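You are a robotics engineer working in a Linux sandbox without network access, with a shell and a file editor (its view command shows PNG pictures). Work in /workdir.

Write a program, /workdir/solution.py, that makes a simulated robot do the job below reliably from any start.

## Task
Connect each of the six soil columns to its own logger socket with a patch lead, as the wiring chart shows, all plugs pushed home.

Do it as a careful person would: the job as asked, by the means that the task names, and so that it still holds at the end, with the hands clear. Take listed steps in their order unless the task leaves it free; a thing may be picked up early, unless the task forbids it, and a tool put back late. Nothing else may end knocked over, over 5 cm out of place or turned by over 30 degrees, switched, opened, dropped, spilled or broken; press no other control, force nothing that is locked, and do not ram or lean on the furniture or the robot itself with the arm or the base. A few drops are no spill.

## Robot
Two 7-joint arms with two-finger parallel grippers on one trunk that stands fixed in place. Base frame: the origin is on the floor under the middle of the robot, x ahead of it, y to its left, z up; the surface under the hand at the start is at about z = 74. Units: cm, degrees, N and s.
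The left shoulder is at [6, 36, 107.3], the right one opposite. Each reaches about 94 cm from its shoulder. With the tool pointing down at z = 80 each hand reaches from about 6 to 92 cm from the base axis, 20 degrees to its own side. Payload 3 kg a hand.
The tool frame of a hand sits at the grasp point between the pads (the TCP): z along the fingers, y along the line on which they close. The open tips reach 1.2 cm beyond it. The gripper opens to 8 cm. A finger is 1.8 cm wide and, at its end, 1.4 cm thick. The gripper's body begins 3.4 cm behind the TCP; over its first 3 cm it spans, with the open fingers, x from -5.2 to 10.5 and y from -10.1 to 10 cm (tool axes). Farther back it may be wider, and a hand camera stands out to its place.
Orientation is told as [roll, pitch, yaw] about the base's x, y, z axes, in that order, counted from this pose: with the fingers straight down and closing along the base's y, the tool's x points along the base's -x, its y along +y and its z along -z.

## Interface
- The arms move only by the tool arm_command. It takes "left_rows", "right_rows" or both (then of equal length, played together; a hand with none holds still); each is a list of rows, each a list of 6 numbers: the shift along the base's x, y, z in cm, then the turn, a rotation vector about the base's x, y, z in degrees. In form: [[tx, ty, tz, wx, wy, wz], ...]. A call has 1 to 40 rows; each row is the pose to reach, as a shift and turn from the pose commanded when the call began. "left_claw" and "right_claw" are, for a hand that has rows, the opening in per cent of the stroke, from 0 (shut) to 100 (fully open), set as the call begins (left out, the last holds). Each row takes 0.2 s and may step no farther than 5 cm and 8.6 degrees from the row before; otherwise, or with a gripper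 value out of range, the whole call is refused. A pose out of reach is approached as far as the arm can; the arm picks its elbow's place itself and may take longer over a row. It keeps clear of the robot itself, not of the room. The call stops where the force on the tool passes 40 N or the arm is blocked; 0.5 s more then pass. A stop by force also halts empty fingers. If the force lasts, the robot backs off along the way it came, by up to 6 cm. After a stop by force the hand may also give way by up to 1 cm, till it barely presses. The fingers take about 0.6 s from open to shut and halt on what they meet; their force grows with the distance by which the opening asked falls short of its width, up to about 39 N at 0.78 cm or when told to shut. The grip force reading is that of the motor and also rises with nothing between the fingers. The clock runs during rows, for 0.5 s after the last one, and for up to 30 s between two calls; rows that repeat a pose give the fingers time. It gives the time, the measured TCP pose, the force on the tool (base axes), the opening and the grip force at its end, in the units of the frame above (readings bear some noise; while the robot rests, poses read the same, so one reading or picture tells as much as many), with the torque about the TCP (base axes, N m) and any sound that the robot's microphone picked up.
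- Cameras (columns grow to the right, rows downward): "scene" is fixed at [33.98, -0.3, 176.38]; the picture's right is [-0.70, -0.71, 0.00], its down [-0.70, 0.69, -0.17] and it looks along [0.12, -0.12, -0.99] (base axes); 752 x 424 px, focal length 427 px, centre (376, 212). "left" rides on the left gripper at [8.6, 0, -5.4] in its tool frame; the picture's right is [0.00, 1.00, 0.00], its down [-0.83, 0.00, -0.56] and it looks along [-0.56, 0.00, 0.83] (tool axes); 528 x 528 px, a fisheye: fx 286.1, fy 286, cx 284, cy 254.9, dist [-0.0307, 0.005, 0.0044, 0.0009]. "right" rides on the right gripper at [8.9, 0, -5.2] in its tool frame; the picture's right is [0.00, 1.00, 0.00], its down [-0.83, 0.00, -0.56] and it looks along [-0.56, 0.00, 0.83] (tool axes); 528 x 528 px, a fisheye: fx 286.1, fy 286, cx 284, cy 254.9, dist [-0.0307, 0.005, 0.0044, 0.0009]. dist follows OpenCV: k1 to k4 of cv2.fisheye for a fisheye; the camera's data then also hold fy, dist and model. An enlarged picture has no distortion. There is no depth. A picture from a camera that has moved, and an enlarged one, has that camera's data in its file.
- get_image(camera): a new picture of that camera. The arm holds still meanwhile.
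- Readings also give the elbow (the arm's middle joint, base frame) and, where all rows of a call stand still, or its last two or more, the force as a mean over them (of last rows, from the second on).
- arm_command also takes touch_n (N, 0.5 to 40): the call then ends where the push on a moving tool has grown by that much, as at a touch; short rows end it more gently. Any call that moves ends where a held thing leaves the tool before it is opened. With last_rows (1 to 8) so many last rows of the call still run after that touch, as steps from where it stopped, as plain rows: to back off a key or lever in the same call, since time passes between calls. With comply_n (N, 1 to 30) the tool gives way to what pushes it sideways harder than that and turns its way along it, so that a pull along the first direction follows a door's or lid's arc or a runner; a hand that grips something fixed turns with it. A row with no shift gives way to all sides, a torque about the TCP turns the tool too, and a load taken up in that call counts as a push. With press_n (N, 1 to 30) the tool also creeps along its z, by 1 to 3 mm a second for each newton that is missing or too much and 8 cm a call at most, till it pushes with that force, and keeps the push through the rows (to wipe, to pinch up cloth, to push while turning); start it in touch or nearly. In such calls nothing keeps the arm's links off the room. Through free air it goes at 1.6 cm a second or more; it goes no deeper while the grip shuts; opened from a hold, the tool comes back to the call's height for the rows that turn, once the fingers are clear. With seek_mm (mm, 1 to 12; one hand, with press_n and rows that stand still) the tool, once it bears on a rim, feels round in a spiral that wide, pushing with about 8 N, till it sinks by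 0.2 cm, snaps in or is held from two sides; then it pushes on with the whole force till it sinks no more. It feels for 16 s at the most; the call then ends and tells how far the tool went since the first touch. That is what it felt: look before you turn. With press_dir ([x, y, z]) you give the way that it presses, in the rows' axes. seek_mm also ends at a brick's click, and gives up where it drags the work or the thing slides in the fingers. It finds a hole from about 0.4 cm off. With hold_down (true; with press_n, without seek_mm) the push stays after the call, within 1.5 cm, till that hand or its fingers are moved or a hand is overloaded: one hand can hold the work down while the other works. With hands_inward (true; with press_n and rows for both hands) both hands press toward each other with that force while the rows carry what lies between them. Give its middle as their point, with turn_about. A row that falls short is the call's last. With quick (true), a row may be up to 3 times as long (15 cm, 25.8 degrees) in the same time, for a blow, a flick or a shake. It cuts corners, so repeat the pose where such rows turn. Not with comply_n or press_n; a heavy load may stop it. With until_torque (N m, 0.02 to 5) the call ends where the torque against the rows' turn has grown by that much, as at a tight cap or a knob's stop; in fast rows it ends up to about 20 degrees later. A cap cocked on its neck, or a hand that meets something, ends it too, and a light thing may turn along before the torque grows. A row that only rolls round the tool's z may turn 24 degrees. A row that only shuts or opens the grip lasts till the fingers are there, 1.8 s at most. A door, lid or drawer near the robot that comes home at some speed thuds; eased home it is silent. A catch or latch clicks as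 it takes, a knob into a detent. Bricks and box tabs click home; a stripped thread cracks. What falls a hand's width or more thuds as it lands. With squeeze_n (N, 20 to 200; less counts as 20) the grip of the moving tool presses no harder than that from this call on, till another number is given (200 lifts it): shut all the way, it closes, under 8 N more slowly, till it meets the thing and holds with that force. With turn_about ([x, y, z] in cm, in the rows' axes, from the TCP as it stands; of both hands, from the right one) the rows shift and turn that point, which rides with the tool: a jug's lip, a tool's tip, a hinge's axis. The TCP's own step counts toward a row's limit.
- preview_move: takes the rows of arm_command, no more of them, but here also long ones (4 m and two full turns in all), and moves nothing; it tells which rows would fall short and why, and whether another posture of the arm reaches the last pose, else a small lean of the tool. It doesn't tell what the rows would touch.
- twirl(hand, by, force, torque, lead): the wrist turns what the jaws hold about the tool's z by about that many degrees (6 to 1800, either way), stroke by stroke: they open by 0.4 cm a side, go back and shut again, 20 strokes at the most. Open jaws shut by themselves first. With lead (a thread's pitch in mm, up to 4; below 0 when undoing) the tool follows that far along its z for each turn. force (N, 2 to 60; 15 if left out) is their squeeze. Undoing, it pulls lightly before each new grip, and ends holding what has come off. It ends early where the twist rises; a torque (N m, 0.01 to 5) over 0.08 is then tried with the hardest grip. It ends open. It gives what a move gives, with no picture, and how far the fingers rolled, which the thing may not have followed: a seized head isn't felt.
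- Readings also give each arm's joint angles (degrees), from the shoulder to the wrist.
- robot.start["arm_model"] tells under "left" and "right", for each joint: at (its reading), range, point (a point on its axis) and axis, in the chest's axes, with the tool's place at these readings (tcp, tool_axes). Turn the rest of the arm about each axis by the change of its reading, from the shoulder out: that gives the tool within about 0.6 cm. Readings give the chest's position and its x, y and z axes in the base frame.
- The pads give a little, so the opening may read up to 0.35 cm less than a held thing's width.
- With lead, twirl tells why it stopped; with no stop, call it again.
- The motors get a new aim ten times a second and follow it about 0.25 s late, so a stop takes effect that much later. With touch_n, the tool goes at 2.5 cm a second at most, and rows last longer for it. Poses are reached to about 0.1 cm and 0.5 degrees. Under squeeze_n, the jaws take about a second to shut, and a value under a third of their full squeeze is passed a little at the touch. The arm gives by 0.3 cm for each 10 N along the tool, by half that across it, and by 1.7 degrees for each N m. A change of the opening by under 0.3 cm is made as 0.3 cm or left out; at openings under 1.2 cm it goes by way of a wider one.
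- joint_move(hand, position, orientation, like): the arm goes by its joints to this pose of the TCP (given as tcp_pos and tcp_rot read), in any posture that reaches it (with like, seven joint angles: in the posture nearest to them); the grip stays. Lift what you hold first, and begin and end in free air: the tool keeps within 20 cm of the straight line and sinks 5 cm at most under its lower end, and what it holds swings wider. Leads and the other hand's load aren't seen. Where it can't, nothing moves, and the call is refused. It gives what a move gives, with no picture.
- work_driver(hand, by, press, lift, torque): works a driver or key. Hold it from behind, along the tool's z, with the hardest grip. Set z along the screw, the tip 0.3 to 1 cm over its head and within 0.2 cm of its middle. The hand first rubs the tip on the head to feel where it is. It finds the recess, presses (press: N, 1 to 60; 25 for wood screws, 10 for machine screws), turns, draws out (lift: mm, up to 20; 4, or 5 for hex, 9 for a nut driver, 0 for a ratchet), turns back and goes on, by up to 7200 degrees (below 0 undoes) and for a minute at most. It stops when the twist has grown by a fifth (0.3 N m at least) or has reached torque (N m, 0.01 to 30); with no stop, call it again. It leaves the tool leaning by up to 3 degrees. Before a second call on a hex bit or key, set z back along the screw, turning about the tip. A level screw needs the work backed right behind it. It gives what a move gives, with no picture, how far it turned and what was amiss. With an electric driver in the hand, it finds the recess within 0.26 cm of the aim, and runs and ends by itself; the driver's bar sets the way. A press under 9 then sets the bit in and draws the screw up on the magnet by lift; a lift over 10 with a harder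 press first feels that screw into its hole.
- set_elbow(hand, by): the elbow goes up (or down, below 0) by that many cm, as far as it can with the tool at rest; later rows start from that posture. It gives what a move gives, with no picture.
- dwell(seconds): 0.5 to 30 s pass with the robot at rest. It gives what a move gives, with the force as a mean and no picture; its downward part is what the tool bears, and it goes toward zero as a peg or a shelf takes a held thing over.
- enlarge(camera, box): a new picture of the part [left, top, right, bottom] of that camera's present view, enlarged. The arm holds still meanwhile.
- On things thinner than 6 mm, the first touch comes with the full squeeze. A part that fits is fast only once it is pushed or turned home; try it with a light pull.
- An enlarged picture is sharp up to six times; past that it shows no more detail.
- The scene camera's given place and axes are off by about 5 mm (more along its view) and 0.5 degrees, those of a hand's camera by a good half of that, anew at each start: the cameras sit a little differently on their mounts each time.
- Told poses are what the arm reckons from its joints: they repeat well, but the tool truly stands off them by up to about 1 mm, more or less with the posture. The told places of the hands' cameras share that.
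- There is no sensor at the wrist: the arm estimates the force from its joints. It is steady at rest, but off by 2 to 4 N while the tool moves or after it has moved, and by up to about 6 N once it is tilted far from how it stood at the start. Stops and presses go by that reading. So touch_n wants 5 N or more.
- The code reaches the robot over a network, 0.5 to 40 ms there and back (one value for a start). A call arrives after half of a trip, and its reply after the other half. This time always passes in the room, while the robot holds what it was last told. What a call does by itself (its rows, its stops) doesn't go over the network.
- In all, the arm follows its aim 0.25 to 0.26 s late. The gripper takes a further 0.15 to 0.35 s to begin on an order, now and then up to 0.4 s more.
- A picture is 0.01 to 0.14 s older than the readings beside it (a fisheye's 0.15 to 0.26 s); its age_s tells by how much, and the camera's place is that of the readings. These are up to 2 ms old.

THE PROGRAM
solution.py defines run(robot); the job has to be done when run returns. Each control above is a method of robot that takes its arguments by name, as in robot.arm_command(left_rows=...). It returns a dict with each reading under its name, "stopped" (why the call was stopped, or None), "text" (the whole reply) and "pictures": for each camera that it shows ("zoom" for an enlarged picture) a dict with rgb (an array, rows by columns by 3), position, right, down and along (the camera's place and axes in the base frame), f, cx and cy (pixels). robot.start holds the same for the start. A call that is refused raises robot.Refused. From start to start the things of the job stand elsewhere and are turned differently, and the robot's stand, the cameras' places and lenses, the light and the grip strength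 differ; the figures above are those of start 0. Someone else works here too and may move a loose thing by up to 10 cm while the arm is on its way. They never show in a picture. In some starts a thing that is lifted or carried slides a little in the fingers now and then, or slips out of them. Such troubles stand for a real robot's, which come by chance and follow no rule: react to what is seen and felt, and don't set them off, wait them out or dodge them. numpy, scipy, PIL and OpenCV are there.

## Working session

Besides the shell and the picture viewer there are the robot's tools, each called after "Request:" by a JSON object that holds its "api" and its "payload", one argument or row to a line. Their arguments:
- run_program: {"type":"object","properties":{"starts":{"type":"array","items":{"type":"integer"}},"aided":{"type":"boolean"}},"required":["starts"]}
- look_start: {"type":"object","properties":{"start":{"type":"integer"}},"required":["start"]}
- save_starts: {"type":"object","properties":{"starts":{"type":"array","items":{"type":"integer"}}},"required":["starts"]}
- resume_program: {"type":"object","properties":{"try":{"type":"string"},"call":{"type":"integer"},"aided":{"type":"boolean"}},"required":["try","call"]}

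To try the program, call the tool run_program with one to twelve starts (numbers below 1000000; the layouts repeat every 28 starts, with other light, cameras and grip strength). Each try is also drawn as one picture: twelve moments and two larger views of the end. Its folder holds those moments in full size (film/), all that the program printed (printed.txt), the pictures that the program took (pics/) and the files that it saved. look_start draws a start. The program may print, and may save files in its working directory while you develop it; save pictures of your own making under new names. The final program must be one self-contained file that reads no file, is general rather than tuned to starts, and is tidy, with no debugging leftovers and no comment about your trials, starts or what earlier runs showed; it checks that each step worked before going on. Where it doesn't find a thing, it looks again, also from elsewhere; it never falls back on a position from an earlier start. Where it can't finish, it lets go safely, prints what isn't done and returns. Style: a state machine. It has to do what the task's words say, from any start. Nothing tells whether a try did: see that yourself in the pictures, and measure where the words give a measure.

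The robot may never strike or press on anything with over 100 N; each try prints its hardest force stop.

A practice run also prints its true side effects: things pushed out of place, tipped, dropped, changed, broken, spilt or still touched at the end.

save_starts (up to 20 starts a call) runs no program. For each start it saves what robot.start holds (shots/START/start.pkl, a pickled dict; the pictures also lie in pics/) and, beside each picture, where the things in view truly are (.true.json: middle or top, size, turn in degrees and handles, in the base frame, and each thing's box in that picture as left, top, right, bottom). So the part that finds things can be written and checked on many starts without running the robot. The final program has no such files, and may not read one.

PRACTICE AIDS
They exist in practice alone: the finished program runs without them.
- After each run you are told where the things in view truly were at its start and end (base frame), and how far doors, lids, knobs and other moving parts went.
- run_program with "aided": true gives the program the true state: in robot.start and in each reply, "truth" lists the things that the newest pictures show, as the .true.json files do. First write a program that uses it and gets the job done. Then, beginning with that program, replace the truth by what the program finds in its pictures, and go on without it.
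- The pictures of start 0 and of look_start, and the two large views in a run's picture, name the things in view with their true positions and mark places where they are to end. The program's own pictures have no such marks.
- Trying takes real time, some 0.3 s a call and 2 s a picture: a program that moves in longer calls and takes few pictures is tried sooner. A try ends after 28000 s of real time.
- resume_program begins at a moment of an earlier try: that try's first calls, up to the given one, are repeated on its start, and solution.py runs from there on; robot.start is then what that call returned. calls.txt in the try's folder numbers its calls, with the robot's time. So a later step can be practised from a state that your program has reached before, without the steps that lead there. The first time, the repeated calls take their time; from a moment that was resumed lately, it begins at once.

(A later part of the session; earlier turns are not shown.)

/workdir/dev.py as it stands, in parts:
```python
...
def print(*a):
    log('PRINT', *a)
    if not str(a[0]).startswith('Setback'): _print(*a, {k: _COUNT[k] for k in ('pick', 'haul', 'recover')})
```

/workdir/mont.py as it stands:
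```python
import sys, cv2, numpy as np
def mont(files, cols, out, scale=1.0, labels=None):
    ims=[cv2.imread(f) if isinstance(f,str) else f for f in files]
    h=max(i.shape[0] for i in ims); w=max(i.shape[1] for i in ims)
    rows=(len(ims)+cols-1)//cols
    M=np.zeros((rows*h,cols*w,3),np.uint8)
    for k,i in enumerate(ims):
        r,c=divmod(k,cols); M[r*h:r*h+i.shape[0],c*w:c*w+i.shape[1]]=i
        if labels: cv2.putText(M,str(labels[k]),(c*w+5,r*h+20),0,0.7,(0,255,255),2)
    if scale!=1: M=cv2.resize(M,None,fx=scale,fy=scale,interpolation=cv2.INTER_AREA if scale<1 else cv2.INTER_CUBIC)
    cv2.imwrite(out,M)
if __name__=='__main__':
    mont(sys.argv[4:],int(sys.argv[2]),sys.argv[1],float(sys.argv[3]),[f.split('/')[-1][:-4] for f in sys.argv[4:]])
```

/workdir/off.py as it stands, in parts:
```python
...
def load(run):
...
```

```bash
cd /workdir && cat src/d_job.py; cat build.py dev.py off.py
```

```text
def grip_pose(plug, lift):
    """The hand's pose that takes a lying plug with the fingertips that far over the bench."""
    xyz = plug.xyz - GRIP_BACK * heading(plug.yaw)
    return Pose(np.r_[xyz[:2], BENCH_Z + tip_drop(GRIP_TILT) + lift], plug.yaw, GRIP_TILT)


def is_covered(bench, colour, plug):
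    """Whether another lead lies over the plug, or some other plug lies where a finger has to go."""
    over = bench.others(colour) & bench.patch(plug.xyz, plug.yaw, (-1.4, 2.2), 0.45, 0.6)
    bodies = ndimage.binary_opening(bench.coloured, np.ones((round(0.8 / bench.cell),) * 2))
    return bench.area(over) > 0.25 or bench.area(bodies & finger_room(bench, plug)) > 0.4


def finger_room(bench, plug):
    """The cells that the open fingers sweep beside a plug."""
    return (bench.patch(plug.xyz - 0.3 * UP, plug.yaw, (-1.2, 1.1), OPEN_GAP / 2 + FINGER_THICKNESS + 0.1)
            & ~bench.patch(plug.xyz, plug.yaw, (-2.4, 1.6), 0.8, 0.6))


class Job:
    """The state machine: each state does one step and returns the next state, or None at the end."""

    MAX_STEPS, MAX_SETBACKS_PER_TURN = 400, 6

    def __init__(self, robot):
        self.robot = robot
        self.hands = [Hand(robot, name) for name in SIDE]
        self.hand = self.hands[0]
        self.rig = None
        self.chart = {}  # column's socket -> logger socket
        self.wiring = {}  # lead's colour -> its two sockets, in working order
        self.plugged = {}  # socket -> colour of the plug that is home in it
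        self.last_seen = {}  # lead's colour -> where along the bench it lay
        self.colour = self.socket = self.plug = self.bench = None
        self.bad_spots = []
        self.failed_picks = self.setbacks = 0

    def run(self):
        state = self.calibrate
        for _ in range(self.MAX_STEPS):
            try:
                state = state()
            except (Setback, self.robot.Refused) as trouble:
                print(f"Setback: {trouble}")
                state = self.recover if self.wiring else None
            if state is None:
                break
        self.finish()

    # Getting to know the rig

    def calibrate(self):
        for hand in self.hands:
            for shift in ([0, 0, 0], [-12, 0, 3], [0, 10 * hand.side, 0], [-8, 0, -8]):
                hand.move(hand.shifted(shift), gap=FULL_GAP)
                error, share = measure_mount(hand)
                if share > 0.55:
                    hand.mount_error = error
                    break
        return self.find_rig

    def find_rig(self):
        for ahead, aside in ((None, None), (58.0, 20.0), (66.0, 32.0), (48.0, 20.0)):
            for hand in self.hands if ahead else ():
                hand.travel(Pose(np.array([ahead, aside * hand.side, 110.0]), 0.0, 0.0))
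            self.rig = find_logger([hand.look() for hand in self.hands])
            if self.rig:
                return self.measure_rig
        raise Setback("the logger is not to be seen")

    def measure_rig(self):
        for u, w, places in ((-11.0, 10.0, (6.0, 24.0)), (-9.0, 8.0, (3.0, 15.0, 28.0)), (-13.0, 12.0, (9.0, 20.0, 31.0))):
            views = [self.view_from(hand, self.rig.pose(u, v * hand.side, w, tilt=15.0))
                     for hand in self.hands for v in places]
            rig = fit_rig(views, self.rig)
            if rig:
                self.rig = rig
                return self.read_chart
        raise Setback("the sockets are not to be seen")

    def read_chart(self):
        """Match each column's soil to a swatch on the chart, until two clear readings agree."""
        readings = Counter()
        for u, v, w in ((-4.0, 12.0, 31.0), (-3.0, 18.0, 34.0), (-5.0, 8.0, 28.0), (-2.0, 14.0, 36.0)):
            views = {hand.side: self.view_from(hand, self.rig.pose(u, v * hand.side, w, tilt=15.0))
                     for hand in self.hands[::-1]}
            soils = [soil_colour(views[np.sign(SOCKET_V[index])], self.rig, index) for index in COLUMN_SOCKETS]
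            for view in views.values():
                order, misfit, margin = match_soils(soils, read_swatches(view, self.rig))
                if misfit < 0.16 and margin > 0.08:
                    readings[order] += 1
            for order, count in readings.most_common(1):
                if count >= 2:
                    self.chart = dict(zip(COLUMN_SOCKETS, order))
                    return self.plan_wiring
        raise Setback("the wiring chart cannot be read")

    def plan_wiring(self):
        """Give each lead a column on its own side. Leads near the rig go first, and so do the
        connections that stay out of the middle, where the other plugs lie."""
        points = {colour: np.zeros((0, 3)) for colour in LEAD_HUES}
        for v in (16.0, 30.0, 5.0):
            for hand in self.hands:
                bench = self.overview(hand, v * hand.side)
                for colour in points:
                    points[colour] = max(points[colour], self.rig.local(bench.points[bench.leads[colour]]), key=len)
            if all(len(found) * bench.cell ** 2 > 5.0 for found in points.values()):
                break
        middles = {colour: np.median(found, axis=0) for colour, found in points.items() if len(found)}
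        self.last_seen = {colour: 0.7 * middle[1] for colour, middle in middles.items()}
        leads = sorted(middles, key=lambda colour: -middles[colour][1])
        plan = []
        for side, group in ((1, leads[:3]), (-1, leads[3:])):
            columns = sorted((index for index in COLUMN_SOCKETS if SOCKET_V[index] * side > 0),
                             key=lambda index: -side * SOCKET_V[self.chart[index]])
            plan += enumerate(zip(sorted(group, key=lambda colour: -middles[colour][0]), columns))
        self.wiring = {colour: (column, self.chart[column]) for _, (colour, column) in sorted(plan)}
        return self.choose_lead

    # Connecting a lead

    def choose_lead(self):
        if any(hand.heard_pop for hand in self.hands):
            self.inspect(list(self.plugged))
        if self.setbacks >= self.MAX_SETBACKS_PER_TURN:
            self.wiring[self.colour] = self.wiring.pop(self.colour)
            self.setbacks = 0
        for colour in self.wiring:
            if self.open_sockets(colour):
                self.colour, self.socket = colour, self.open_sockets(colour)[0]
                return self.survey
        return self.check_all

    def survey(self):
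        """Find the lead's loose plugs and decide whether one can be taken where it lies."""
        wanted, best = len(self.open_sockets(self.colour)), None
        for shift in (0.0, -15.0, 15.0):
            v = np.clip(self.last_seen[self.colour] + shift, -32.0, 32.0)
            bench = self.overview(self.hand_for(self.rig.point(-10.0, v)), v)
            plugs = self.loose_plugs(bench)[:wanted]
            if best is None or len(plugs) > len(best[1]):
                best = bench, plugs
            if len(plugs) == wanted:
                break
        self.bench, plugs = best
        plugs.sort(key=lambda plug: -self.rig.local(plug.xyz)[0])
        if plugs:
            self.last_seen[self.colour] = np.mean([self.rig.local(plug.xyz)[1] for plug in plugs])
        cramped = [plug for plug in plugs if not self.has_room(grip_pose(plug, 0.1), 0.7)]
        free = [plug for plug in plugs if not is_covered(self.bench, self.colour, plug)]
        if free and not cramped and self.failed_picks < 2:
            self.plug = free[0]
            return self.pick
        self.plug = (cramped or plugs or [None])[0]
        return self.haul

    def pick(self):
        plug = self.plug
        self.failed_picks += 1
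        hand = self.use(self.hand_for(plug.xyz, plug.yaw, self.rig.socket(self.socket)))
        for _ in range(3):
            above = Pose(plug.xyz + 8.0 * UP, hand.unwound(plug.xyz, plug.yaw), GRIP_TILT)
            if not hand.travel(above, OPEN_GAP):
                raise Setback(f"the {self.colour} plug is out of the {hand.name} hand's reach")
            bench = self.close_map(plug.xyz)
            found = [other for other in self.loose_plugs(bench) if np.linalg.norm(other.xyz - plug.xyz) < 2.5]
            if not found:
                raise Setback(f"the {self.colour} plug is no longer where it was seen")
            turned, plug = abs(wrap(found[0].yaw - plug.yaw)), found[0]
            if turned < 20.0:
                break
        cluttered = bench.area(bench.coloured & finger_room(bench, plug)) > 0.1
        grip = grip_pose(plug, 0.48 if cluttered else 0.15)._replace(yaw=hand.yaw + wrap(plug.yaw - hand.yaw))
        if not self.has_room(grip, 0.2):
            raise Setback(f"there is no room for the hand at the {self.colour} plug")
        self.grasp(grip)
        if not 0.95 < hand.gap < 1.3:
            raise Setback(f"the fingers closed to {hand.gap} cm, not on the {self.colour} plug alone")
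        return self.carry

    def carry(self):
        hand, rig = self.hand, self.rig
        u, v, _ = rig.local(hand.xyz)
        hand.go(hand.shifted(4.0 * UP), Pose(rig.point(min(u, -12.0), v, 10.0), hand.yaw, GRIP_TILT),
                rig.pose(-11.0, SOCKET_V[self.socket], 10.0, tilt=GRIP_TILT),
                rig.pose(-7.0, SOCKET_V[self.socket], 9.5, tilt=GRIP_TILT), touch_n=GUARD_N)
        return self.insert

    def insert(self):
        hand, rig, hole = self.hand, self.rig, self.rig.socket(self.socket)
        offset = GRIP_BACK * rig.inward - (tip_drop(GRIP_TILT) + 0.25 - BODY_HALF_WIDTH) * UP
        tilt = GRIP_TILT
        for _ in range(4):
            hand.go(Pose(hole - 5.0 * rig.inward - offset, rig.yaw, tilt), step=2.0, touch_n=GUARD_N)
            view = hand.look_closely(hand.xyz + offset, 55)
            (along, rise, pitch), match = fit_plug(view, hand.white, self.colour, hand.xyz + offset, hand.yaw)
            if match < 0.25 or hand.gap < 0.9:
                raise Setback(f"the {self.colour} plug does not sit in the fingers")
            offset = offset + along * rig.inward + rise * UP
            correction = np.clip(tilt - pitch, 17.0, 34.0) - tilt if abs(pitch) > 4.0 else 0.0
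            if abs(pitch + correction) > 7.0:
                raise Setback(f"the {self.colour} plug has turned in the fingers")
            if correction:
                tilt += correction
                offset = Rotation.from_rotvec(-correction * rig.leftward, degrees=True).apply(offset)
                continue
            to_tip = offset + (BODY_HALF_LENGTH + PIN_LENGTH) * plug_axis(rig.yaw, pitch)
            hand.go(Pose(hole - 0.7 * rig.inward - to_tip, rig.yaw, tilt), step=1.0, touch_n=GUARD_N)
            if self.push_home(offset @ rig.inward):
                return self.release
        raise Setback(f"the {self.colour} plug does not go in")

    def release(self):
        self.hand.set_gap(OPEN_GAP)
        self.hand.go(self.hand.shifted(7.0 * UP), step=2.0)
        self.plugged[self.socket] = self.colour
        self.inspect([self.socket])
        if self.socket not in self.plugged:
            raise Setback(f"the {self.colour} plug did not stay home")
        self.failed_picks = self.setbacks = 0
        self.bad_spots = []
        return self.choose_lead

    def haul(self):
        """Take the lead by its cable and lay the awkward plug down where the hand can get at it."""
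        self.setbacks += 0.5
        grip, length = self.choose_cable_grip()
        self.bad_spots.append(grip.xyz)
        tip = grip.xyz + length * heading(grip.yaw) if self.plug is None else self.plug.xyz
        turn, start, end = self.choose_laying(grip, length, bearing(tip - grip.xyz))
        hand = self.use(self.hand_for(grip.xyz, grip.yaw, end))
        grip = grip._replace(yaw=hand.unwound(grip.xyz, grip.yaw + turn / 2) - turn / 2)
        if not hand.travel(grip._replace(xyz=grip.xyz + 8.0 * UP), OPEN_GAP):
            raise Setback(f"the {self.colour} cable is out of the {hand.name} hand's reach")
        bench = self.close_map(grip.xyz, height=0.2)
        offsets = [(spot.xyz - grip.xyz) * [1, 1, 0] for spot in bench.cable(self.colour, [])]
        nearest = min(offsets, key=np.linalg.norm, default=None)
        if nearest is None or np.linalg.norm(nearest) > 1.5:
            raise Setback(f"the {self.colour} cable is no longer where it was seen")
        aside = heading(grip.yaw + 90.0)
        self.grasp(grip._replace(xyz=grip.xyz + (nearest @ aside) * aside))
        if not 0.1 < hand.gap < 0.6:
            raise Setback(f"the fingers closed to {hand.gap} cm, not on the {self.colour} cable alone")
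        u, v, _ = self.rig.local(hand.xyz)
        hand.go(hand.shifted(4.0 * UP), Pose(self.rig.point(min(u, -12.0), v, 10.0), grip.yaw, grip.tilt),
                Pose(start, grip.yaw + turn, 0.0), touch_n=GUARD_N)
        hand.move(Pose(end, grip.yaw + turn, 0.0), touch_n=GUARD_N)
        self.let_go()
        self.failed_picks = 0
        self.last_seen[self.colour] = self.rig.local(start)[1]
        return self.choose_lead

    # Checking and ending

    def check_all(self):
        self.inspect(list(self.plugged))
        return self.choose_lead if any(map(self.open_sockets, self.wiring)) else None

    def recover(self):
        self.setbacks += 1
        self.let_go()
        return self.choose_lead

    def finish(self):
        if self.rig:
            self.let_go()
        for hand in self.hands:
            hand.park()
        undone = [index - 5 for index in COLUMN_SOCKETS
                  if index not in self.plugged or self.chart[index] not in self.plugged]
        print(f"Not connected: columns {undone}, counted from the left." if undone else "All six columns are connected.")

    # Helpers

    def open_sockets(self, colour):
        return [index for index in self.wiring[colour] if index not in self.plugged]

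    def has_room(self, pose, margin):
        return hand_clearance(self.rig, pose, self.plugged) > margin

    def hand_for(self, point, yaw=None, then=None):
        """The hand that works most easily at this point, and then at the other one."""
        def strain(hand):
            stretch = max(hand.stretch(place) for place in (point, then) if place is not None)
            twist = 0.0 if yaw is None else abs(hand.twist(point, yaw))
            return stretch + 0.3 * max(twist - 130.0, 0.0) - 4.0 * (hand is self.hand)

        return min(self.hands, key=strain)

    def use(self, hand):
        """Make this the working hand, with the other one out of the way."""
        for other in self.hands:
            if other is not hand and not other.park():
                raise Setback(f"the {other.name} hand did not get out of the way")
        self.hand = hand
        return hand

    def view_from(self, hand, pose):
        self.use(hand).travel(pose)
        return hand.look()

    def overview(self, hand, v):
        view = self.view_from(hand, self.rig.pose(-14.0, v, 26.0, tilt=-15.0))
        hand.white = bench_colour(view, self.rig)
        return BenchMap(view, self.rig, hand.white, (-33.0, 0.3), (max(v - 36.0, -52.0), min(v + 36.0, 52.0)), 0.1)

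    def close_map(self, point, height=BODY_HALF_WIDTH):
        u, v, _ = self.rig.local(point)
        view = self.hand.look_closely(self.rig.point(u, v, height), 110)
        return BenchMap(view, self.rig, self.hand.white, (u - 5.0, min(u + 5.0, 1.0)), (v - 5.0, v + 5.0), 0.05, height)

    def loose_plugs(self, bench):
        seated = [bench.cell_of(self.rig.socket(index) - BODY_HALF_LENGTH * self.rig.inward)
                  for index, colour in self.plugged.items() if colour == self.colour]
        return [plug for plug in bench.plugs(self.colour)
                if all(np.linalg.norm(bench.cell_of(plug.xyz) - cell) * bench.cell > 2.0 for cell in seated)]

    def grasp(self, grip):
        self.hand.go(grip._replace(xyz=grip.xyz + 3.0 * UP))
        self.hand.move(grip, step=0.5, touch_n=7.0)
        if self.hand.xyz[2] > grip.xyz[2] + 0.35:
            raise Setback("the fingers met something on the way down")
        self.hand.set_gap(0.0)

    def let_go(self):
        """Lay down whatever the working hand holds, open the fingers and lift them."""
        hand = self.hand
        u, v, w = self.rig.local(hand.xyz)
        if 0.1 < hand.gap < OPEN_GAP - 0.3 and w > 3.0:
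            clear = Pose(self.rig.point(min(u, -14.0), v, w), hand.yaw, hand.tilt)
            hand.move(clear, touch_n=GUARD_N)
            low = Pose(np.r_[hand.xyz[:2], BENCH_Z + tip_drop(hand.tilt) + 0.6], hand.yaw, hand.tilt)
            hand.move(low, touch_n=GUARD_N)
        if hand.gap < OPEN_GAP - 0.3:
            hand.set_gap(OPEN_GAP)
        if hand.xyz[2] < BENCH_Z + 10.0:
            hand.move(hand.shifted(8.0 * UP), step=2.0)

    def push_home(self, ahead):
        """Feel for the hole and push the held plug in; ahead is how far its middle lies before the TCP."""
        hand, inward = self.hand, self.rig.inward
        reply = hand.command([[0.0] * 6] * 5, press_n=PUSH_N, press_dir=inward.tolist(), seek_mm=6)
        if heard(reply, "snap"):
            return True
        if self.rig.local(hand.xyz)[0] + ahead < -BODY_HALF_LENGTH - 0.9:
            return False
        hand.command([[*(inward * depth).tolist(), 0.0, 0.0, 0.0] for depth in np.arange(0.08, 1.3, 0.08)])
        return True

    def inspect(self, sockets):
        """Look at these sockets from above and strike off those whose plugs are not home."""
        for hand in self.hands:
            hand.heard_pop = False
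        for index in sorted(sockets, key=lambda index: -SOCKET_V[index] * self.hand.side):
            shortfall = self.shortfall(index)
            if shortfall is None or shortfall > 0.35:
                del self.plugged[index]

    def shortfall(self, index):
        """How far the plug in this socket stands short of home, or None if no plug shows there."""
        middle = self.rig.socket(index) - BODY_HALF_LENGTH * self.rig.inward
        hand = self.use(self.hand if self.hand.stretch(middle) < 78.0 else self.hand_for(middle))
        for u, aside in ((-5.0, 0.0), (-4.0, 4.0), (-4.0, -4.0)):
            hand.travel(self.rig.pose(u, SOCKET_V[index] + aside, 18.0))
            view = hand.look_closely(middle, 60)
            bench = BenchMap(view, self.rig, hand.white, (-6.0, 1.0), SOCKET_V[index] + np.array([-2.5, 2.5]), 0.05, SOCKET_W)
            for plug in bench.plugs(self.plugged[index]):
                along, across, _ = (middle - plug.xyz) @ self.rig.axes
                if abs(across) < 0.5 and abs(wrap(plug.yaw - self.rig.yaw)) < 15.0 and -0.6 < along < 1.6:
                    return along
        return None

    def choose_cable_grip(self):
        """The pose that takes the cable nearest to the awkward plug, and the cable's length between."""
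        bench, plug = self.bench, self.plug
        spots = bench.cable(self.colour, self.loose_plugs(bench))
        if not spots:
            raise Setback(f"the {self.colour} lead is not to be seen")
        if plug:
            lengths = BODY_HALF_LENGTH + BOOT_LENGTH + lengths_along(spots, plug.xyz - 2.5 * heading(plug.yaw))
        else:
            lengths = lengths_along(spots, self.rig.socket(self.wiring[self.colour][0]))
            lengths = lengths[lengths < LEAD_LENGTH + 10.0].max(initial=0.0) + 5.0 - lengths
        others, best = bench.others(self.colour), (np.inf, None, None)
        for index in np.argsort(lengths):
            spot, length = spots[index], lengths[index]
            if length > best[0] or not spot.plain or length < 4.0 or self.rig.local(spot.xyz)[0] < -30.0:
                continue
            for skew, tilt, flip in CABLE_GRIPS:
                yaw = self.rig.yaw + wrap(2.0 * (spot.yaw - self.rig.yaw)) / 2.0 + flip + skew
                pose = Pose(np.r_[spot.xyz[:2], BENCH_Z + tip_drop(tilt) + 0.03], yaw, tilt)
                if self.has_room(pose, 0.6):
                    room = bench.patch(spot.xyz, yaw, (-1.1, 1.1), OPEN_GAP / 2 + FINGER_THICKNESS + 0.1)
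                    own = bench.leads[self.colour] & ~bench.patch(spot.xyz, spot.yaw, (-2.5, 2.5), 0.9)
                    cost = (length + 0.15 * abs(skew) + 0.2 * tilt + 25.0 * bench.area(room & (others | own))
                            + 12.0 * sum(np.linalg.norm(pose.xyz - bad) < 2.0 for bad in self.bad_spots))
                    best = min(best, (cost, pose, length), key=lambda item: item[0])
                    break
        if best[1] is None:
            raise Setback(f"there is no place to take the {self.colour} cable")
        return best[1:]

    def choose_laying(self, grip, length, direction):
        """The hand's turn, and the points between which it descends to lay the plug on bare bench."""
        bench, rig = self.bench, self.rig
        length = min(length, 27.0)
        room = ndimage.distance_transform_edt(bench.seen & ~bench.others(self.colour)) * bench.cell
        tethers = [rig.socket(index) for index, colour in self.plugged.items() if colour == self.colour]
        best = (np.inf, None, None, None)
        for row in range(round(7.0 / bench.cell), round(23.0 / bench.cell), round(1.5 / bench.cell)):
            for column in range(0, room.shape[1], round(2.0 / bench.cell)):
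                place = bench.points[row, column]
                for yaw in rig.yaw + np.arange(-90.0, 91.0, 15.0):
                    end = place - length * heading(yaw)
                    u, v, _ = rig.local(end)
                    slack = min((LEAD_LENGTH - length - np.linalg.norm(end - tether) for tether in tethers), default=99.0)
                    cost = (0.06 * np.linalg.norm(end - grip.xyz) + 0.012 * abs(wrap(yaw - direction))
                            - min(room[row, column], 5.0) + max(8.0 - slack, 0.0))
                    if cost < best[0] and u > -29.0 and max(abs(v), abs(rig.local(place)[1])) < 39.0:
                        if self.has_room(grip_pose(Plug(place, yaw, 1.0), 0.1), 2.0 + 0.15 * length):
                            best = cost, wrap(yaw - direction), place, end
        _, turn, place, end = best
        if place is None:
            raise Setback(f"there is no place to lay the {self.colour} plug")
        return turn, np.r_[place[:2], BENCH_Z + length + 4.0], np.r_[end[:2], BENCH_Z + 2.2]


def run(robot):
    Job(robot).run()
import sys, glob
parts=sorted(glob.glob('src/*.py'))
s=''.join(open(p).read() for p in parts)
for extra in sys.argv[1:]: s+='\n'+open(extra).read()
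compile(s,'solution.py','exec')
open('solution.py','w').write(s); print(len(s.split('\n')),'lines')


# ---- development harness ----
import pickle as _pickle, inspect as _inspect, time as _time
_LOG = open('log.txt', 'w')
_PICS = []
def log(*a):
    _print(*a, file=_LOG, flush=True)
_print = print
def _stack(skip=('new', 'travel', 'command', 'move', 'go', 'look', 'look_closely', '_command', '_look', '<module>', '<listcomp>', '_stack')):
    names = []
    f = _inspect.currentframe()
    while f is not None and f.f_code.co_name != 'run':
        if f.f_code.co_name not in skip: names.append(f.f_code.co_name)
        f = f.f_back
    return '<'.join(names[:3])
_old_command, _old_look = Hand.command, Hand.look
_N = [0]
def _command(self, rows, gap=None, **options):
    shown = dict(options)
    o = _old_command(self, rows, gap, **options)
    _N[0] += 1
    extra = [l[:160] for l in o['text'].split('\n') if l and not l.startswith(('left_', 'right_', 'chest', 't:', 'left j', 'right j', 'stops so', 'stopped'))]
    log(f"#{_N[0]} t{o['t']:.0f} {self.name[0]} {_stack()} n{len(rows)}", shown or '', '' if gap is None else f'gap>{gap:.1f}', '->', np.round(self.xyz, 2), f'y{self.yaw:.1f} t{self.tilt:.1f} F', self.force, 'gap', self.gap, (o['stopped'] or '')[:90], extra or '')
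    return o
def _look(self, box=None):
    v = _old_look(self, box)
    _N[0] += 1
    d = {k: x for k, x in vars(v).items() if k != 'rgb'}
    ok, png = cv2.imencode('.png', v.rgb.astype(np.uint8))
    item = dict(view=d, png=png, tag=_stack(), n=_N[0], hand=self.name, xyz=self.xyz, axes=self.axes, yaw=self.yaw, tilt=self.tilt, gap=self.gap, mount=self.mount_error.copy(), note=dict(NOTE))
    with open('P.pkl', 'ab') as f: _pickle.dump(item, f)
    log(f"#{_N[0]} pic {self.name[0]} {_stack()}")
    return v
NOTE = {}
Hand.command, Hand.look = _command, _look

def _fmt(x):
    if isinstance(x, np.ndarray): return str(np.round(x, 2).tolist())
    if isinstance(x, (float, np.floating)): return f'{x:.2f}'
    if isinstance(x, (tuple, list)): return '(' + ', '.join(map(_fmt, x)) + ')'
    return getattr(x, '__name__', None) or str(x)
def _trace(owner, name, state=False):
    old = owner[name] if isinstance(owner, dict) else getattr(owner, name)
    def new(*a, **k):
        if state:
            j = a[0]
            log(f'== {name} {j.colour} socket {j.socket} plug', _fmt(j.plug and (j.rig.local(j.plug.xyz), j.plug.yaw, j.plug.score)))
            NOTE.update(colour=j.colour, socket=j.socket, plugged=dict(j.plugged), rig=j.rig and (j.rig.origin, j.rig.yaw), white={h.name: h.white for h in j.hands})
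            _COUNT[name] += 1
        try:
            r = old(*a, **k)
        except Setback as e:
            if state: log('!! SETBACK', e)
            raise
        if not state: log(f'   {name}', _fmt(r))
        return r
    new.__name__ = name
    if isinstance(owner, dict): owner[name] = new
    else: setattr(owner, name, new)
_COUNT = Counter()
for _n in 'calibrate find_rig measure_rig read_chart plan_wiring survey pick carry insert release haul check_all recover'.split(): _trace(Job, _n, True)
for _n in 'shortfall loose_plugs choose_cable_grip choose_laying push_home'.split(): _trace(Job, _n)
for _n in 'fit_plug measure_mount match_soils is_covered'.split(): _trace(globals(), _n)
def print(*a):
    log('PRINT', *a)
    if not str(a[0]).startswith('Setback'): _print(*a, {k: _COUNT[k] for k in ('pick', 'haul', 'recover')})
import pickle, json, time, sys, glob
exec(''.join(open(p).read() for p in sorted(glob.glob('/workdir/src/*.py'))))
from mont import mont
def load(run):
    d=glob.glob(f'/workdir/runs/{run:03d}_*')[0] if isinstance(run,int) else run
    out=[]
    with open(d+'/P.pkl','rb') as f:
        while True:
            try: it=pickle.load(f)
            except EOFError: break
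            out.append(it)
    return out
def view_of(it):
    v=View.__new__(View); vars(v).update(it['view']); v.rgb=cv2.imdecode(it['png'],1).astype(np.float32); return v
def bgr(a): return np.clip(a,0,255).astype(np.uint8)[...,::-1].copy()
```

```bash
cd /workdir && ls; ls runs; ls runs/013*; cat e3.py; sed -n 1,200p runs/013*/log.txt | cut -c1-220 | head -120
```

```text
ba0.pkl
build.py
dev.py
e1.py
e2.py
e3.py
lib0.py
mont.py
mv0.py
off.py
pics
rig.pkl
runs
shots
solution.py
src
start0
t1.py
t10.py
t11.py
t12.py
t13.py
t14.py
t2.py
t3.py
t4.py
t5.py
t6.py
t7.py
t8.py
t9.py
v
002_start1
004_start0
005_start0
006_start0
007_start0
008_start0
008_start1
008_start2
008_start3
008_start5
008_start7
009_start0
010_start0
011_start0
012_start0
013_start2
calls.txt
film
film.png
log.txt
pics
printed.txt
solution.py
def run(robot):
    h = Hand(robot, 'right'); L = Hand(robot, 'left'); L.park()
    last = {}
    old = Hand.read
    def read(self, reply):
        old(self, reply); last['j'] = np.round(reply[self.name + '_joint angles']).astype(int).tolist(); last['t'] = reply['t']
    Hand.read = read
    home = Pose(np.array([55.0, -22.0, 100.0]), 0.0, -15.0)
    h.travel(home); J = last['j']; log('R home', J)
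    for x, y in ((42, -20), (42, -38), (55, -10), (48, 3), (62, -30)):
        for yaw in (-110, -80, -40, 40, 90, 140, 180, 220):
            ok1 = h.travel(Pose(np.array([x, y, 78.5]), yaw, 20.0)); j1 = last['j']
            ok2 = h.move(h.shifted(6 * UP), Pose(np.array([64.0, -22.0, 84.0]), 0, 20.0), Pose(np.array([70.0, -22.0, 80.0]), 0, 20.0)); j2 = last['j']
            ok3 = h.travel(home); j3 = last['j']
            t0 = last['t']; note = ''
            if not ok3 or np.abs(np.array(j3) - J).max() > 12:
                try:
                    o = robot.joint_move(hand='right', position=home.xyz.tolist(), orientation=[0.0, 15.0, 0.0], like=J)
                    h.read(o); h.yaw = wrap(h.yaw); note = f"reset {last['j']} {last['t'] - t0:.0f}s"
                except robot.Refused as e:
                    note = 'REFUSED ' + str(e)[:200]
            log('R', x, y, yaw, int(ok1), j1, int(ok2), j2, int(ok3), j3, note)
#1 t3 l park n11   -> [ 39.94  50.   107.95] y0.1 t-0.0 F [1.  0.2 0.3] gap 8.01  
#2 t5 r  n8   -> [ 54.97 -22.01  99.98] y0.1 t-14.8 F [ 0.7 -0.6  0.9] gap 8.01  
R home [10, 6, 4, 120, 4, 69, 13]
#3 t10 r  n23   -> [ 41.97 -20.02  78.55] y-110.1 t19.9 F [ 0.6  1.1 -0.4] gap 8.01  
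#4 t15 r  n21   -> [ 70.06 -21.97  79.96] y0.1 t19.8 F [-1.2 -0.4 -0.4] gap 8.01  
#5 t18 r  n12   -> [ 54.95 -22.04 100.02] y-0.1 t-14.9 F [ 0.6 -0.1 -0.4] gap 8.01  
R 42 -20 -110 1 [-75, -51, 115, 142, 52, 48, 105] 1 [-134, -45, 150, 111, 52, 15, -22] 1 [-102, -15, 113, 119, 17, 71, 3] reset [8, 6, 7, 120, 3, 69, 13] 4s
#6 t26 r  n19   -> [ 42.02 -20.03  78.47] y-79.9 t19.9 F [-0.1 -0.2  0.3] gap 8.01  
#7 t30 r  n17   -> [ 70.   -22.    80.03] y-0.2 t20.2 F [-0.3 -0.3 -0.7] gap 8.01  
#8 t33 r  n11   -> [ 55.01 -22.06 100.02] y0.4 t-15.1 F [-0.7 -1.   0.5] gap 8.01  
R 42 -20 -80 1 [-89, -30, 127, 151, 19, 21, 103] 1 [-149, -40, 164, 115, 23, 8, -2] 1 [-113, -10, 126, 119, 12, 70, 6] reset [7, 6, 8, 119, 3, 69, 13] 4s
#9 t43 r  n15   -> [ 42.05 -20.01  78.52] y-40.0 t20.1 F [-0.2 -0.8 -0.3] gap 8.01  
#10 t46 r  n12   -> [ 69.98 -22.03  79.97] y-0.1 t19.9 F [-1.3 -1.3  0.3] gap 8.01  
#11 t49 r  n12   -> [ 54.96 -21.98 100.01] y-0.1 t-15.0 F [ 0.4 -1.5  0.2] gap 8.01  
R 42 -20 -40 1 [108, 45, -56, 151, 77, 17, 23] 1 [57, 51, -43, 110, 68, 23, -30] 1 [88, 26, -80, 118, 28, 76, -6] reset [11, 6, 4, 120, 4, 69, 13] 3s
#12 t56 r  n15   -> [ 42.07 -19.97  78.49] y40.1 t19.9 F [-0.4  0.3 -0.4] gap 8.01  
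#13 t59 r  n12   -> [ 69.84 -22.02  79.94] y-0.1 t20.0 F [-0.9 -0.5  0. ] gap 8.01  
#14 t62 r  n12   -> [ 55.03 -21.99 100.07] y-0.2 t-15.1 F [ 1.1 -0.5  0.7] gap 8.01  
R 42 -20 40 1 [65, 21, -30, 148, 120, 13, -120] 1 [54, 49, -39, 110, 64, 20, -29] 1 [85, 22, -76, 118, 24, 74, -2] reset [11, 6, 3, 119, 4, 69, 13] 3s
#15 t69 r  n20   -> [ 41.95 -19.97  78.39] y90.1 t19.9 F [-1.  -0.4 -0.7] gap 8.01  
#16 t74 r  n19   -> [ 69.99 -22.01  80.01] y-0.2 t20.0 F [-0.8 -0.4  0.5] gap 8.01  
#17 t76 r  n11   -> [ 55.   -22.05 100.04] y0.1 t-14.8 F [ 0.8 -0.6 -0.1] gap 8.01  
R 42 -20 90 1 [33, 16, -6, 150, 78, 20, -139] 1 [47, 45, -31, 112, 54, 15, -23] 1 [77, 14, -65, 119, 16, 71, 4] reset [12, 6, 3, 120, 4, 69, 13] 3s
#18 t84 r  n20   -> [ 42.66 -20.09  92.36] y133.3 t18.2 F [-0.1 -1.6  0.6] gap 8.01  
#19 t85 r  n7   -> [ 42.04 -20.05  78.54] y139.8 t20.1 F [-0.1  0.1  0. ] gap 8.01  
#20 t91 r  n25   -> [ 69.94 -21.94  79.94] y0.0 t19.7 F [-0.1  0.   0.4] gap 8.01  
#21 t94 r  n12   -> [ 55.03 -22.01 100.1 ] y0.1 t-14.9 F [-0.2 -2.   0.3] gap 8.01  
R 42 -20 140 1 [23, 17, -2, 147, 36, 32, -152] 1 [44, 43, -27, 112, 48, 14, -20] 1 [71, 11, -58, 119, 13, 70, 5] reset [10, 6, 5, 119, 3, 69, 13] 2s
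#22 t101 r  n20   -> [ 45.07 -20.47  93.91] y137.1 t11.6 F [ 0.2 -1.7  1. ] gap 8.01  
#23 t104 r  n12   -> [ 42.04 -19.98  78.51] y179.8 t20.0 F [ 0.3 -0.3 -0.5] gap 8.01  
#24 t108 r  n20   -> [ 58.52 -21.55  84.17] y44.7 t19.9 F [-1.9 -0.6 -0.1] gap 8.01  
#25 t111 r  n10   -> [ 70.   -22.03  79.9 ] y0.1 t20.1 F [-0.2 -0.8  0.1] gap 8.01  
#26 t114 r  n12   -> [ 55.   -21.98 100.07] y-0.1 t-14.8 F [-0.7 -0.7  0.3] gap 8.01  
R 42 -20 180 1 [21, 18, 2, 143, 11, 38, -168] 1 [44, 44, -28, 112, 48, 13, -19] 1 [70, 11, -57, 119, 13, 70, 6] reset [10, 6, 5, 119, 3, 69, 13] 3s
#27 t121 r  n20   -> [ 46.79 -20.7   94.98] y139.4 t7.0 F [0.  0.1 0.5] gap 8.01  
#28 t125 r  n17   -> [ 41.99 -20.03  78.5 ] y219.9 t20.2 F [ 0.8 -0.5  1.1] gap 8.01  
#29 t130 r  n21   -> [ 55.97 -21.35  84.14] y80.6 t20.3 F [-0.9 -0.8  1.5] gap 8.01  
#30 t133 r  n15   -> [ 69.99 -21.97  80.  ] y0.1 t19.6 F [-0.7  0.4  0.9] gap 8.01  
#31 t136 r  n11   -> [ 55.03 -22.03 100.02] y-0.2 t-14.8 F [-0.2 -1.1 -0.2] gap 8.01  
R 42 -20 220 1 [22, 19, 3, 143, -10, 39, -186] 1 [44, 44, -28, 112, 48, 14, -19] 1 [69, 11, -56, 119, 13, 70, 6] reset [11, 6, 4, 120, 4, 69, 13] 2s
#32 t144 r  n23   -> [ 42.01 -37.95  78.54] y-109.9 t19.9 F [ 0.4 -1.2  0.6] gap 8.01  
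#33 t148 r  n21   -> [ 69.96 -22.    80.02] y-0.0 t19.9 F [-0.2 -1.   0.5] gap 8.01  
#34 t151 r  n11   -> [ 55.01 -22.04  99.97] y0.0 t-14.8 F [ 0.1 -1.3 -0.4] gap 8.01  
R 42 -38 -110 1 [-112, -27, 125, 156, 17, 20, 108] 1 [-148, -40, 163, 115, 26, 9, -4] 1 [-113, -10, 126, 119, 12, 70, 6] reset [9, 6, 6, 119, 3, 69, 13] 4s
#35 t161 r  n19   -> [ 41.97 -38.04  78.5 ] y-80.1 t20.1 F [ 0.7 -1.5  0.2] gap 8.01  
#36 t165 r  n17   -> [ 69.99 -21.98  79.99] y0.1 t20.0 F [-0.6 -0.1 -0.4] gap 8.01  
#37 t168 r  n12   -> [ 55.02 -22.03  99.98] y0.2 t-14.9 F [ 0.7 -0.9  0.5] gap 8.01  
R 42 -38 -80 1 [-120, -23, 125, 162, -22, 4, 110] 1 [-149, -40, 164, 115, 24, 8, -3] 1 [-114, -10, 127, 119, 12, 70, 7] reset [10, 6, 5, 119, 4, 69, 13] 4s
#38 t177 r  n15   -> [ 41.98 -38.01  78.51] y-39.8 t20.2 F [-0.7 -1.   0. ] gap 8.01  
#39 t178 r  n13   -> [ 41.94 -37.98  83.55] y-39.8 t20.1 F [-0.9  0.8 -1.2] gap 8.01  ["right hand out of reach, approached as far as the arm can: row 2 (row 2: the arm would meet the robot's body; short by 0.9 cm and 0.
#40 t183 r  n14   -> [ 55.   -21.99 100.05] y-0.2 t-14.8 F [-0.5 -1.8  0.4] gap 8.01  
R 42 -38 -40 1 [-89, 46, 70, 158, -114, 49, 118] 0 [-101, 38, 85, 161, -101, 44, 112] 1 [18, 6, -4, 119, 4, 69, 13] 
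#41 t187 r  n15   -> [ 42.02 -38.04  78.48] y40.1 t19.9 F [-0.8 -0.1 -0.1] gap 8.01  
#42 t192 r  n13   -> [ 70.02 -21.98  80.02] y-0.1 t20.0 F [-1.  -0.7 -0.3] gap 8.01  
#43 t195 r  n11   -> [ 55.02 -22.02 100.02] y0.3 t-15.1 F [ 0.1 -1.3  1.2] gap 8.01  
R 42 -38 40 1 [113, -31, -118, 164, 43, -17, -96] 1 [154, -47, -143, 109, -73, 26, 63] 1 [120, -33, -97, 118, -27, 75, 37] reset [14, 6, 0, 120, 4, 69, 13] 4s
#44 t203 r  n20   -> [ 41.97 -38.    78.46] y89.8 t19.7 F [-0.2 -0.3  1. ] gap 8.01  
#45 t207 r  n18   -> [ 70.08 -21.96  80.01] y0.0 t20.1 F [ 0.4 -0.9 -0.3] gap 8.01  
#46 t210 r  n11   -> [ 54.98 -22.04 100.11] y0.0 t-14.9 F [-0.7 -1.4  1.2] gap 8.01  
R 42 -38 90 1 [22, 15, -24, 154, 64, 29, -153] 1 [49, 46, -34, 111, 57, 17, -25] 1 [80, 15, -68, 119, 18, 71, 2] reset [12, 6, 3, 119, 4, 69, 13] 3s
#47 t217 r  n20   -> [ 42.67 -37.22  92.36] y133.3 t18.3 F [-0.1 -0.6  0.8] gap 8.01  
#48 t219 r  n7   -> [ 41.97 -38.01  78.48] y139.9 t20.1 F [ 0.6 -1.6 -0.2] gap 8.01  
#49 t225 r  n25   -> [ 69.99 -21.96  80.01] y-0.1 t19.8 F [-0.8  0.6  0.1] gap 8.01  
#50 t228 r  n11   -> [ 55.01 -22.08 100.  ] y-0.1 t-14.9 F [ 0.4 -1.2 -0.4] gap 8.01  
R 42 -38 140 1 [15, 16, -19, 150, 30, 36, -171] 1 [46, 44, -30, 112, 51, 15, -21] 1 [75, 13, -63, 119, 16, 71, 4] reset [11, 6, 4, 119, 4, 69, 13] 3s
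#51 t235 r  n20   -> [ 45.14 -34.19  93.92] y136.8 t11.7 F [-0.7 -0.3 -0.2] gap 8.01  
#52 t238 r  n12   -> [ 41.95 -38.03  78.45] y179.7 t19.8 F [-0.8 -0.8  0. ] gap 8.01  
#53 t242 r  n20   -> [ 58.51 -26.03  84.08] y44.9 t20.1 F [-1.3  0.   0.7] gap 8.01  
#54 t245 r  n10   -> [ 70.01 -21.97  80.06] y0.1 t20.0 F [ 0.9 -0.9  0.8] gap 8.01  
#55 t248 r  n11   -> [ 55.01 -21.99 100.04] y0.1 t-14.9 F [-0.2 -1.   0.4] gap 8.01  
R 42 -38 180 1 [14, 16, -16, 149, 6, 36, -187] 1 [45, 44, -29, 112, 51, 14, -21] 1 [74, 12, -62, 119, 15, 71, 4] reset [13, 6, 2, 120, 4, 69, 13] 3s
#56 t255 r  n20   -> [ 46.7 -32.1  94.9] y139.5 t6.9 F [-0.5 -1.5  0.7] gap 8.01  
#57 t259 r  n17   -> [ 42.06 -38.08  78.55] y219.5 t20.3 F [ 0.6 -1.7 -0.5] gap 8.01  
#58 t263 r  n21   -> [ 55.94 -27.85  84.16] y80.5 t20.1 F [-1.  -1.6  0.8] gap 8.01  
#59 t267 r  n15   -> [ 70.03 -22.    79.92] y0.0 t19.7 F [-0.1 -0.2 -0.5] gap 8.01  
#60 t270 r  n12   -> [ 54.95 -22.04 100.09] y0.2 t-14.7 F [ 0.2 -1.1 -0.8] gap 8.01  
R 42 -38 220 1 [16, 15, -16, 151, -17, 32, -203] 1 [45, 44, -29, 112, 51, 15, -21] 1 [73, 12, -60, 119, 14, 70, 5] reset [11, 6, 4, 119, 4, 69, 13] 3s
#61 t278 r  n23   -> [ 55.01 -10.    78.49] y-109.7 t20.1 F [-0.5 -0.4 -0.3] gap 8.01  
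#62 t283 r  n21   -> [ 70.01 -21.98  80.02] y-0.1 t20.0 F [-0.4 -0.3 -0.4] gap 8.01  
#63 t285 r  n11   -> [ 54.99 -22.04 100.03] y-0.2 t-15.0 F [-0.6 -0.3 -0.2] gap 8.01  
R 55 -10 -110 1 [86, 61, -60, 109, 46, 61, 114] 1 [38, 42, -22, 113, 39, 11, -14] 1 [60, 9, -47, 119, 10, 70, 8] reset [11, 6, 4, 119, 4, 69, 13] 2s
#64 t292 r  n19   -> [ 55.   -10.    78.45] y-79.9 t20.0 F [ 0.4  1.6 -0.1] gap 8.01  
#65 t296 r  n17   -> [ 69.97 -21.96  80.  ] y0.1 t20.1 F [ 0.8 -0.4  0.6] gap 8.01  
#66 t299 r  n11   -> [ 55.04 -22.06 100.01] y0.0 t-15.0 F [-0.5 -0.7 -0.6] gap 8.01  
R 55 -10 -80 1 [72, 42, -40, 119, 13, 38, 107] 1 [20, 38, -7, 116, -4, 7, 19] 1 [18, 6, -3, 119, 4, 69, 13] 
#67 t302 r  n15   -> [55.   -9.95 78.46] y-40.1 t19.8 F [0.5 0.8 0.7] gap 8.01  
#68 t305 r  n12   -> [ 69.97 -22.01  80.  ] y-0.1 t20.1 F [-0.5  0.   0.6] gap 8.01  
#69 t308 r  n11   -> [ 55.02 -22.   100.01] y0.2 t-15.0 F [ 0.9 -0.4 -0.3] gap 8.01  
R 55 -10 -40 1 [37, 30, -8, 126, -42, 22, 109] 1 [4, 38, 5, 114, -36, 10, 42] 1 [-11, 7, 26, 120, 1, 69, 15] reset [5, 6, 10, 120, 3, 69, 13] 1s
#70 t313 r  n15   -> [ 54.98 -10.02  78.48] y39.7 t19.9 F [ 0.  -0.8  0.7] gap 8.01  
#71 t316 r  n12   -> [ 70.03 -21.98  79.94] y0.0 t20.0 F [-0.8 -0.5  0.5] gap 8.01  
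#72 t319 r  n12   -> [ 54.98 -21.97 100.09] y0.0 t-15.1 F [-0.5 -1.2 -0.6] gap 8.01  
R 55 -10 40 1 [17, 31, 10, 136, 4, -6, -18] 1 [25, 39, -12, 116, 11, 7, 7] 1 [31, 6, -17, 119, 6, 69, 11] reset [17, 6, -2, 119, 4, 69, 13] 1s
#73 t325 r  n20   -> [54.99 -9.93 78.52] y89.9 t20.1 F [ 0.1 -0.2  0.2] gap 8.01  
#74 t329 r  n18   -> [ 69.99 -21.99  79.99] y0.1 t19.9 F [-1.6  0.6 -0.5] gap 8.01  
#75 t332 r  n12   -> [ 55.   -22.06 100.02] y0.0 t-14.9 F [ 1.8 -1.   0.1] gap 8.01  
R 55 -10 90 1 [6, 31, 21, 128, 29, 16, -95] 1 [36, 41, -21, 114, 34, 10, -10] 1 [56, 8, -42, 119, 9, 70, 9] reset [11, 6, 4, 120, 3, 69, 13] 2s
#76 t338 r  n20   -> [ 55.   -10.63  92.4 ] y133.0 t18.1 F [-0.1 -1.7  0.5] gap 8.01  
#77 t340 r  n7   -> [55.04 -9.99 78.43] y139.8 t19.9 F [-0.7 -0.5  0.1] gap 8.01  
#78 t346 r  n25   -> [ 69.98 -22.    80.01] y0.1 t20.1 F [-0.5 -0.2  0.8] gap 8.01  
#79 t348 r  n11   -> [ 55.02 -21.99 100.05] y-0.1 t-14.9 F [ 0.4 -0.6 -0.3] gap 8.01  
R 55 -10 140 1 [7, 34, 17, 118, 12, 39, -128] 1 [37, 41, -21, 114, 36, 10, -12] 1 [57, 8, -44, 119, 10, 70, 8] reset [12, 6, 2, 119, 4, 69, 13] 2s
#80 t355 r  n20   -> [ 54.96 -12.92  93.94] y137.2 t11.6 F [-0.8 -1.   0.9] gap 8.01  
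#81 t358 r  n12   -> [55.05 -9.94 78.42] y179.5 t20.1 F [-0.1 -0.6  1.1] gap 8.01  
#82 t363 r  n20   -> [ 61.74 -19.07  84.13] y45.0 t20.0 F [ 0.3 -0.7  0.8] gap 8.01  
#83 t365 r  n10   -> [ 69.99 -21.95  80.04] y-0.2 t20.1 F [-1.  -0.5 -0.3] gap 8.01  
#84 t368 r  n11   -> [ 55.01 -22.06 100.  ] y0.1 t-15.0 F [ 0.8 -1.4 -0.4] gap 8.01  
R 55 -10 180 1 [10, 38, 17, 110, -2, 52, -153] 1 [38, 41, -22, 114, 37, 10, -12] 1 [58, 9, -45, 119, 10, 70, 8] reset [11, 6, 4, 120, 4, 69, 13] 2s
#85 t375 r  n20   -> [ 55.02 -14.39  94.92] y139.4 t7.3 F [-1.  -1.3  0.1] gap 8.01  
#86 t378 r  n17   -> [54.99 -9.96 78.53] y219.9 t19.9 F [-0.7  0.2  1.3] gap 8.01  
#87 t383 r  n21   -> [ 60.7  -17.67  84.12] y80.1 t20.1 F [-0.8 -0.1 -0.6] gap 8.01  
#88 t387 r  n15   -> [ 69.95 -21.97  79.97] y0.4 t19.9 F [-0.6 -1.   0.5] gap 8.01  
#89 t390 r  n12   -> [ 55.04 -22.02 100.06] y0.4 t-15.0 F [-0.7 -1.7  0.1] gap 8.01  
R 55 -10 220 1 [11, 38, 19, 108, -19, 56, -178] 1 [39, 42, -23, 113, 39, 11, -14] 1 [58, 8, -44, 119, 10, 70, 8] reset [11, 6, 4, 119, 4, 69, 13] 2s
#90 t398 r  n23   -> [47.96  2.99 78.51] y-110.0 t20.3 F [ 0.  -1.1  1.2] gap 8.01  
#91 t402 r  n21   -> [ 69.98 -22.07  79.99] y-0.1 t20.0 F [-1.1 -0.6  0.4] gap 8.01  
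#92 t405 r  n12   -> [ 55.01 -21.91 100.03] y-0.1 t-14.8 F [ 0.3 -0.6 -0.6] gap 8.01  
R 48 3 -110 1 [105, 85, -77, 100, 69, 86, 119] 1 [77, 78, -70, 108, 97, 50, -35] 1 [90, 60, -94, 115, 54, 95, -24] reset [11, 6, 4, 119, 3, 69, 13] 4s
#93 t414 r  n19   -> [47.96  2.88 78.46] y-80.2 t19.8 F [-0.2 -0.6  1.6] gap 8.01  
#94 t418 r  n17   -> [ 70.   -21.96  79.97] y0.2 t20.1 F [ 0.5 -0.6  0. ] gap 8.01  
```

View /workdir/start0/pics/000_scene.png

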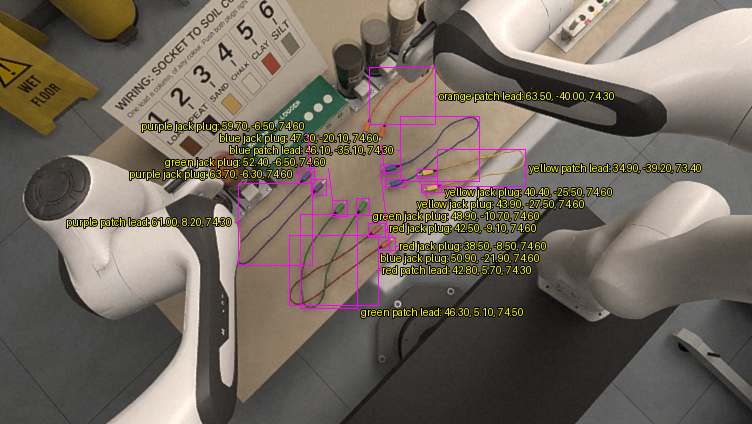

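```bash
cd /workdir && cat t8.py; python3 - <<'E'
import json,glob
for s in range(28):
    f=glob.glob(f'shots/{s}/pics/*scene*.true.json')[0]
    d=json.load(open(f))
    if s==0: print(json.dumps(d)[:1500])
    things=d if isinstance(d,list) else d.get('things',d)
    out=[]
    for t in things:
        if 'plug' in t['name']:
            p=t.get('middle') or t.get('top')
            out.append(f"{t['name'][:2]}({p[0]:.0f},{p[1]:.0f},{p[2]:.1f},{t.get('turn')})")
    print(s,' '.join(sorted(out)))
E
```

```text
import pickle, json, time, sys
exec(''.join(open(f'src/{n}.py').read() for n in ('a_base','b_rig','c_map')))
from mont import mont
ims=[]
idx=[int(a) for a in sys.argv[1:]]
for i in idx:
    s=pickle.load(open(f'shots/{i}/start.pkl','rb'))
    views=[View(s['pictures'][n]) for n in ('left','right')]
    rig=find_logger(views); rig=Rig(rig.origin+[0.25,0,0],0)
    P=grid(rig.point(0,0,0.4),-rig.inward,(-4,34),-rig.leftward,(-46,46),0.12)
    a=views[0].colours(P); b=views[1].colours(P)
    w=a.shape[1]//2
    im=np.hstack([a[:,:w]/bench_colour(views[0],rig),b[:,w:]/bench_colour(views[1],rig)])*150
    ims.append(np.clip(im,0,255).astype(np.uint8)[...,::-1].copy())
mont(ims,2,'v/maps.png',1.0,idx)
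{"time_s": 0.0, "things": [{"name": "red patch lead", "centre": [42.8, 5.7, 74.3], "corners": [[45.8, 16.1, 74.2], [43.0, 16.4, 74.2], [38.9, -6.2, 74.6], [42.8, -6.8, 74.6]], "top_z": 74.6, "box": [289, 235, 378, 305]}, {"name": "red jack plug", "centre": [38.5, -8.5, 74.6], "size": [1.2, 1.2, 5.0], "yaw": 82.0, "tilt": 90, "foot_top_z": [74.0, 75.2], "box": [378, 237, 395, 250]}, {"name": "red jack plug", "centre": [42.5, -9.1, 74.6], "size": [1.2, 1.2, 5.0], "yaw": -121.0, "tilt": 90, "foot_top_z": [74.0, 75.2], "box": [368, 223, 385, 237]}, {"name": "yellow patch lead", "centre": [34.9, -39.2, 73.4], "corners": [[42.7, -29.5, 74.6], [39.2, -27.5, 74.6], [28.8, -47.7, 70.9], [31.5, -49.3, 71.5]], "top_z": 74.6, "box": [437, 149, 525, 186]}, {"name": "yellow jack plug", "centre": [40.4, -25.5, 74.6], "size": [1.2, 1.2, 5.0], "yaw": -68.0, "tilt": 90, "foot_top_z": [74.0, 75.2], "box": [421, 184, 441, 192]}, {"name": "yellow jack plug", "centre": [43.9, -27.5, 74.6], "size": [1.2, 1.2, 5.0], "yaw": -46.0, "tilt": 90, "foot_top_z": [74.0, 75.2], "box": [417, 169, 437, 176]}, {"name": "green patch lead", "centre": [46.3, 5.1, 74.5], "corners": [[52.2, -4.2, 74.6], [42.0, 15.1, 74.6], [39.7, 13.6, 74.5], [48.5, -8.4, 74.6]], "top_z": 74.6, "box": [300, 214, 357, 308]}, {"name": "green jack plug", "centre": [48.9, -10.7, 74.6], "size": [1.2, 1.2, 5.0], "yaw": 157.0, "tilt": 90, "foot_top_z": [74.0, 75.2], "box": [356, 198, 369, 215]}, {"name": "green jack plug", "centre": [52.4,Traceback (most recent call last):
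  File "<stdin>", line 11, in <module>
TypeError: 'NoneType' object is not subscriptable
```

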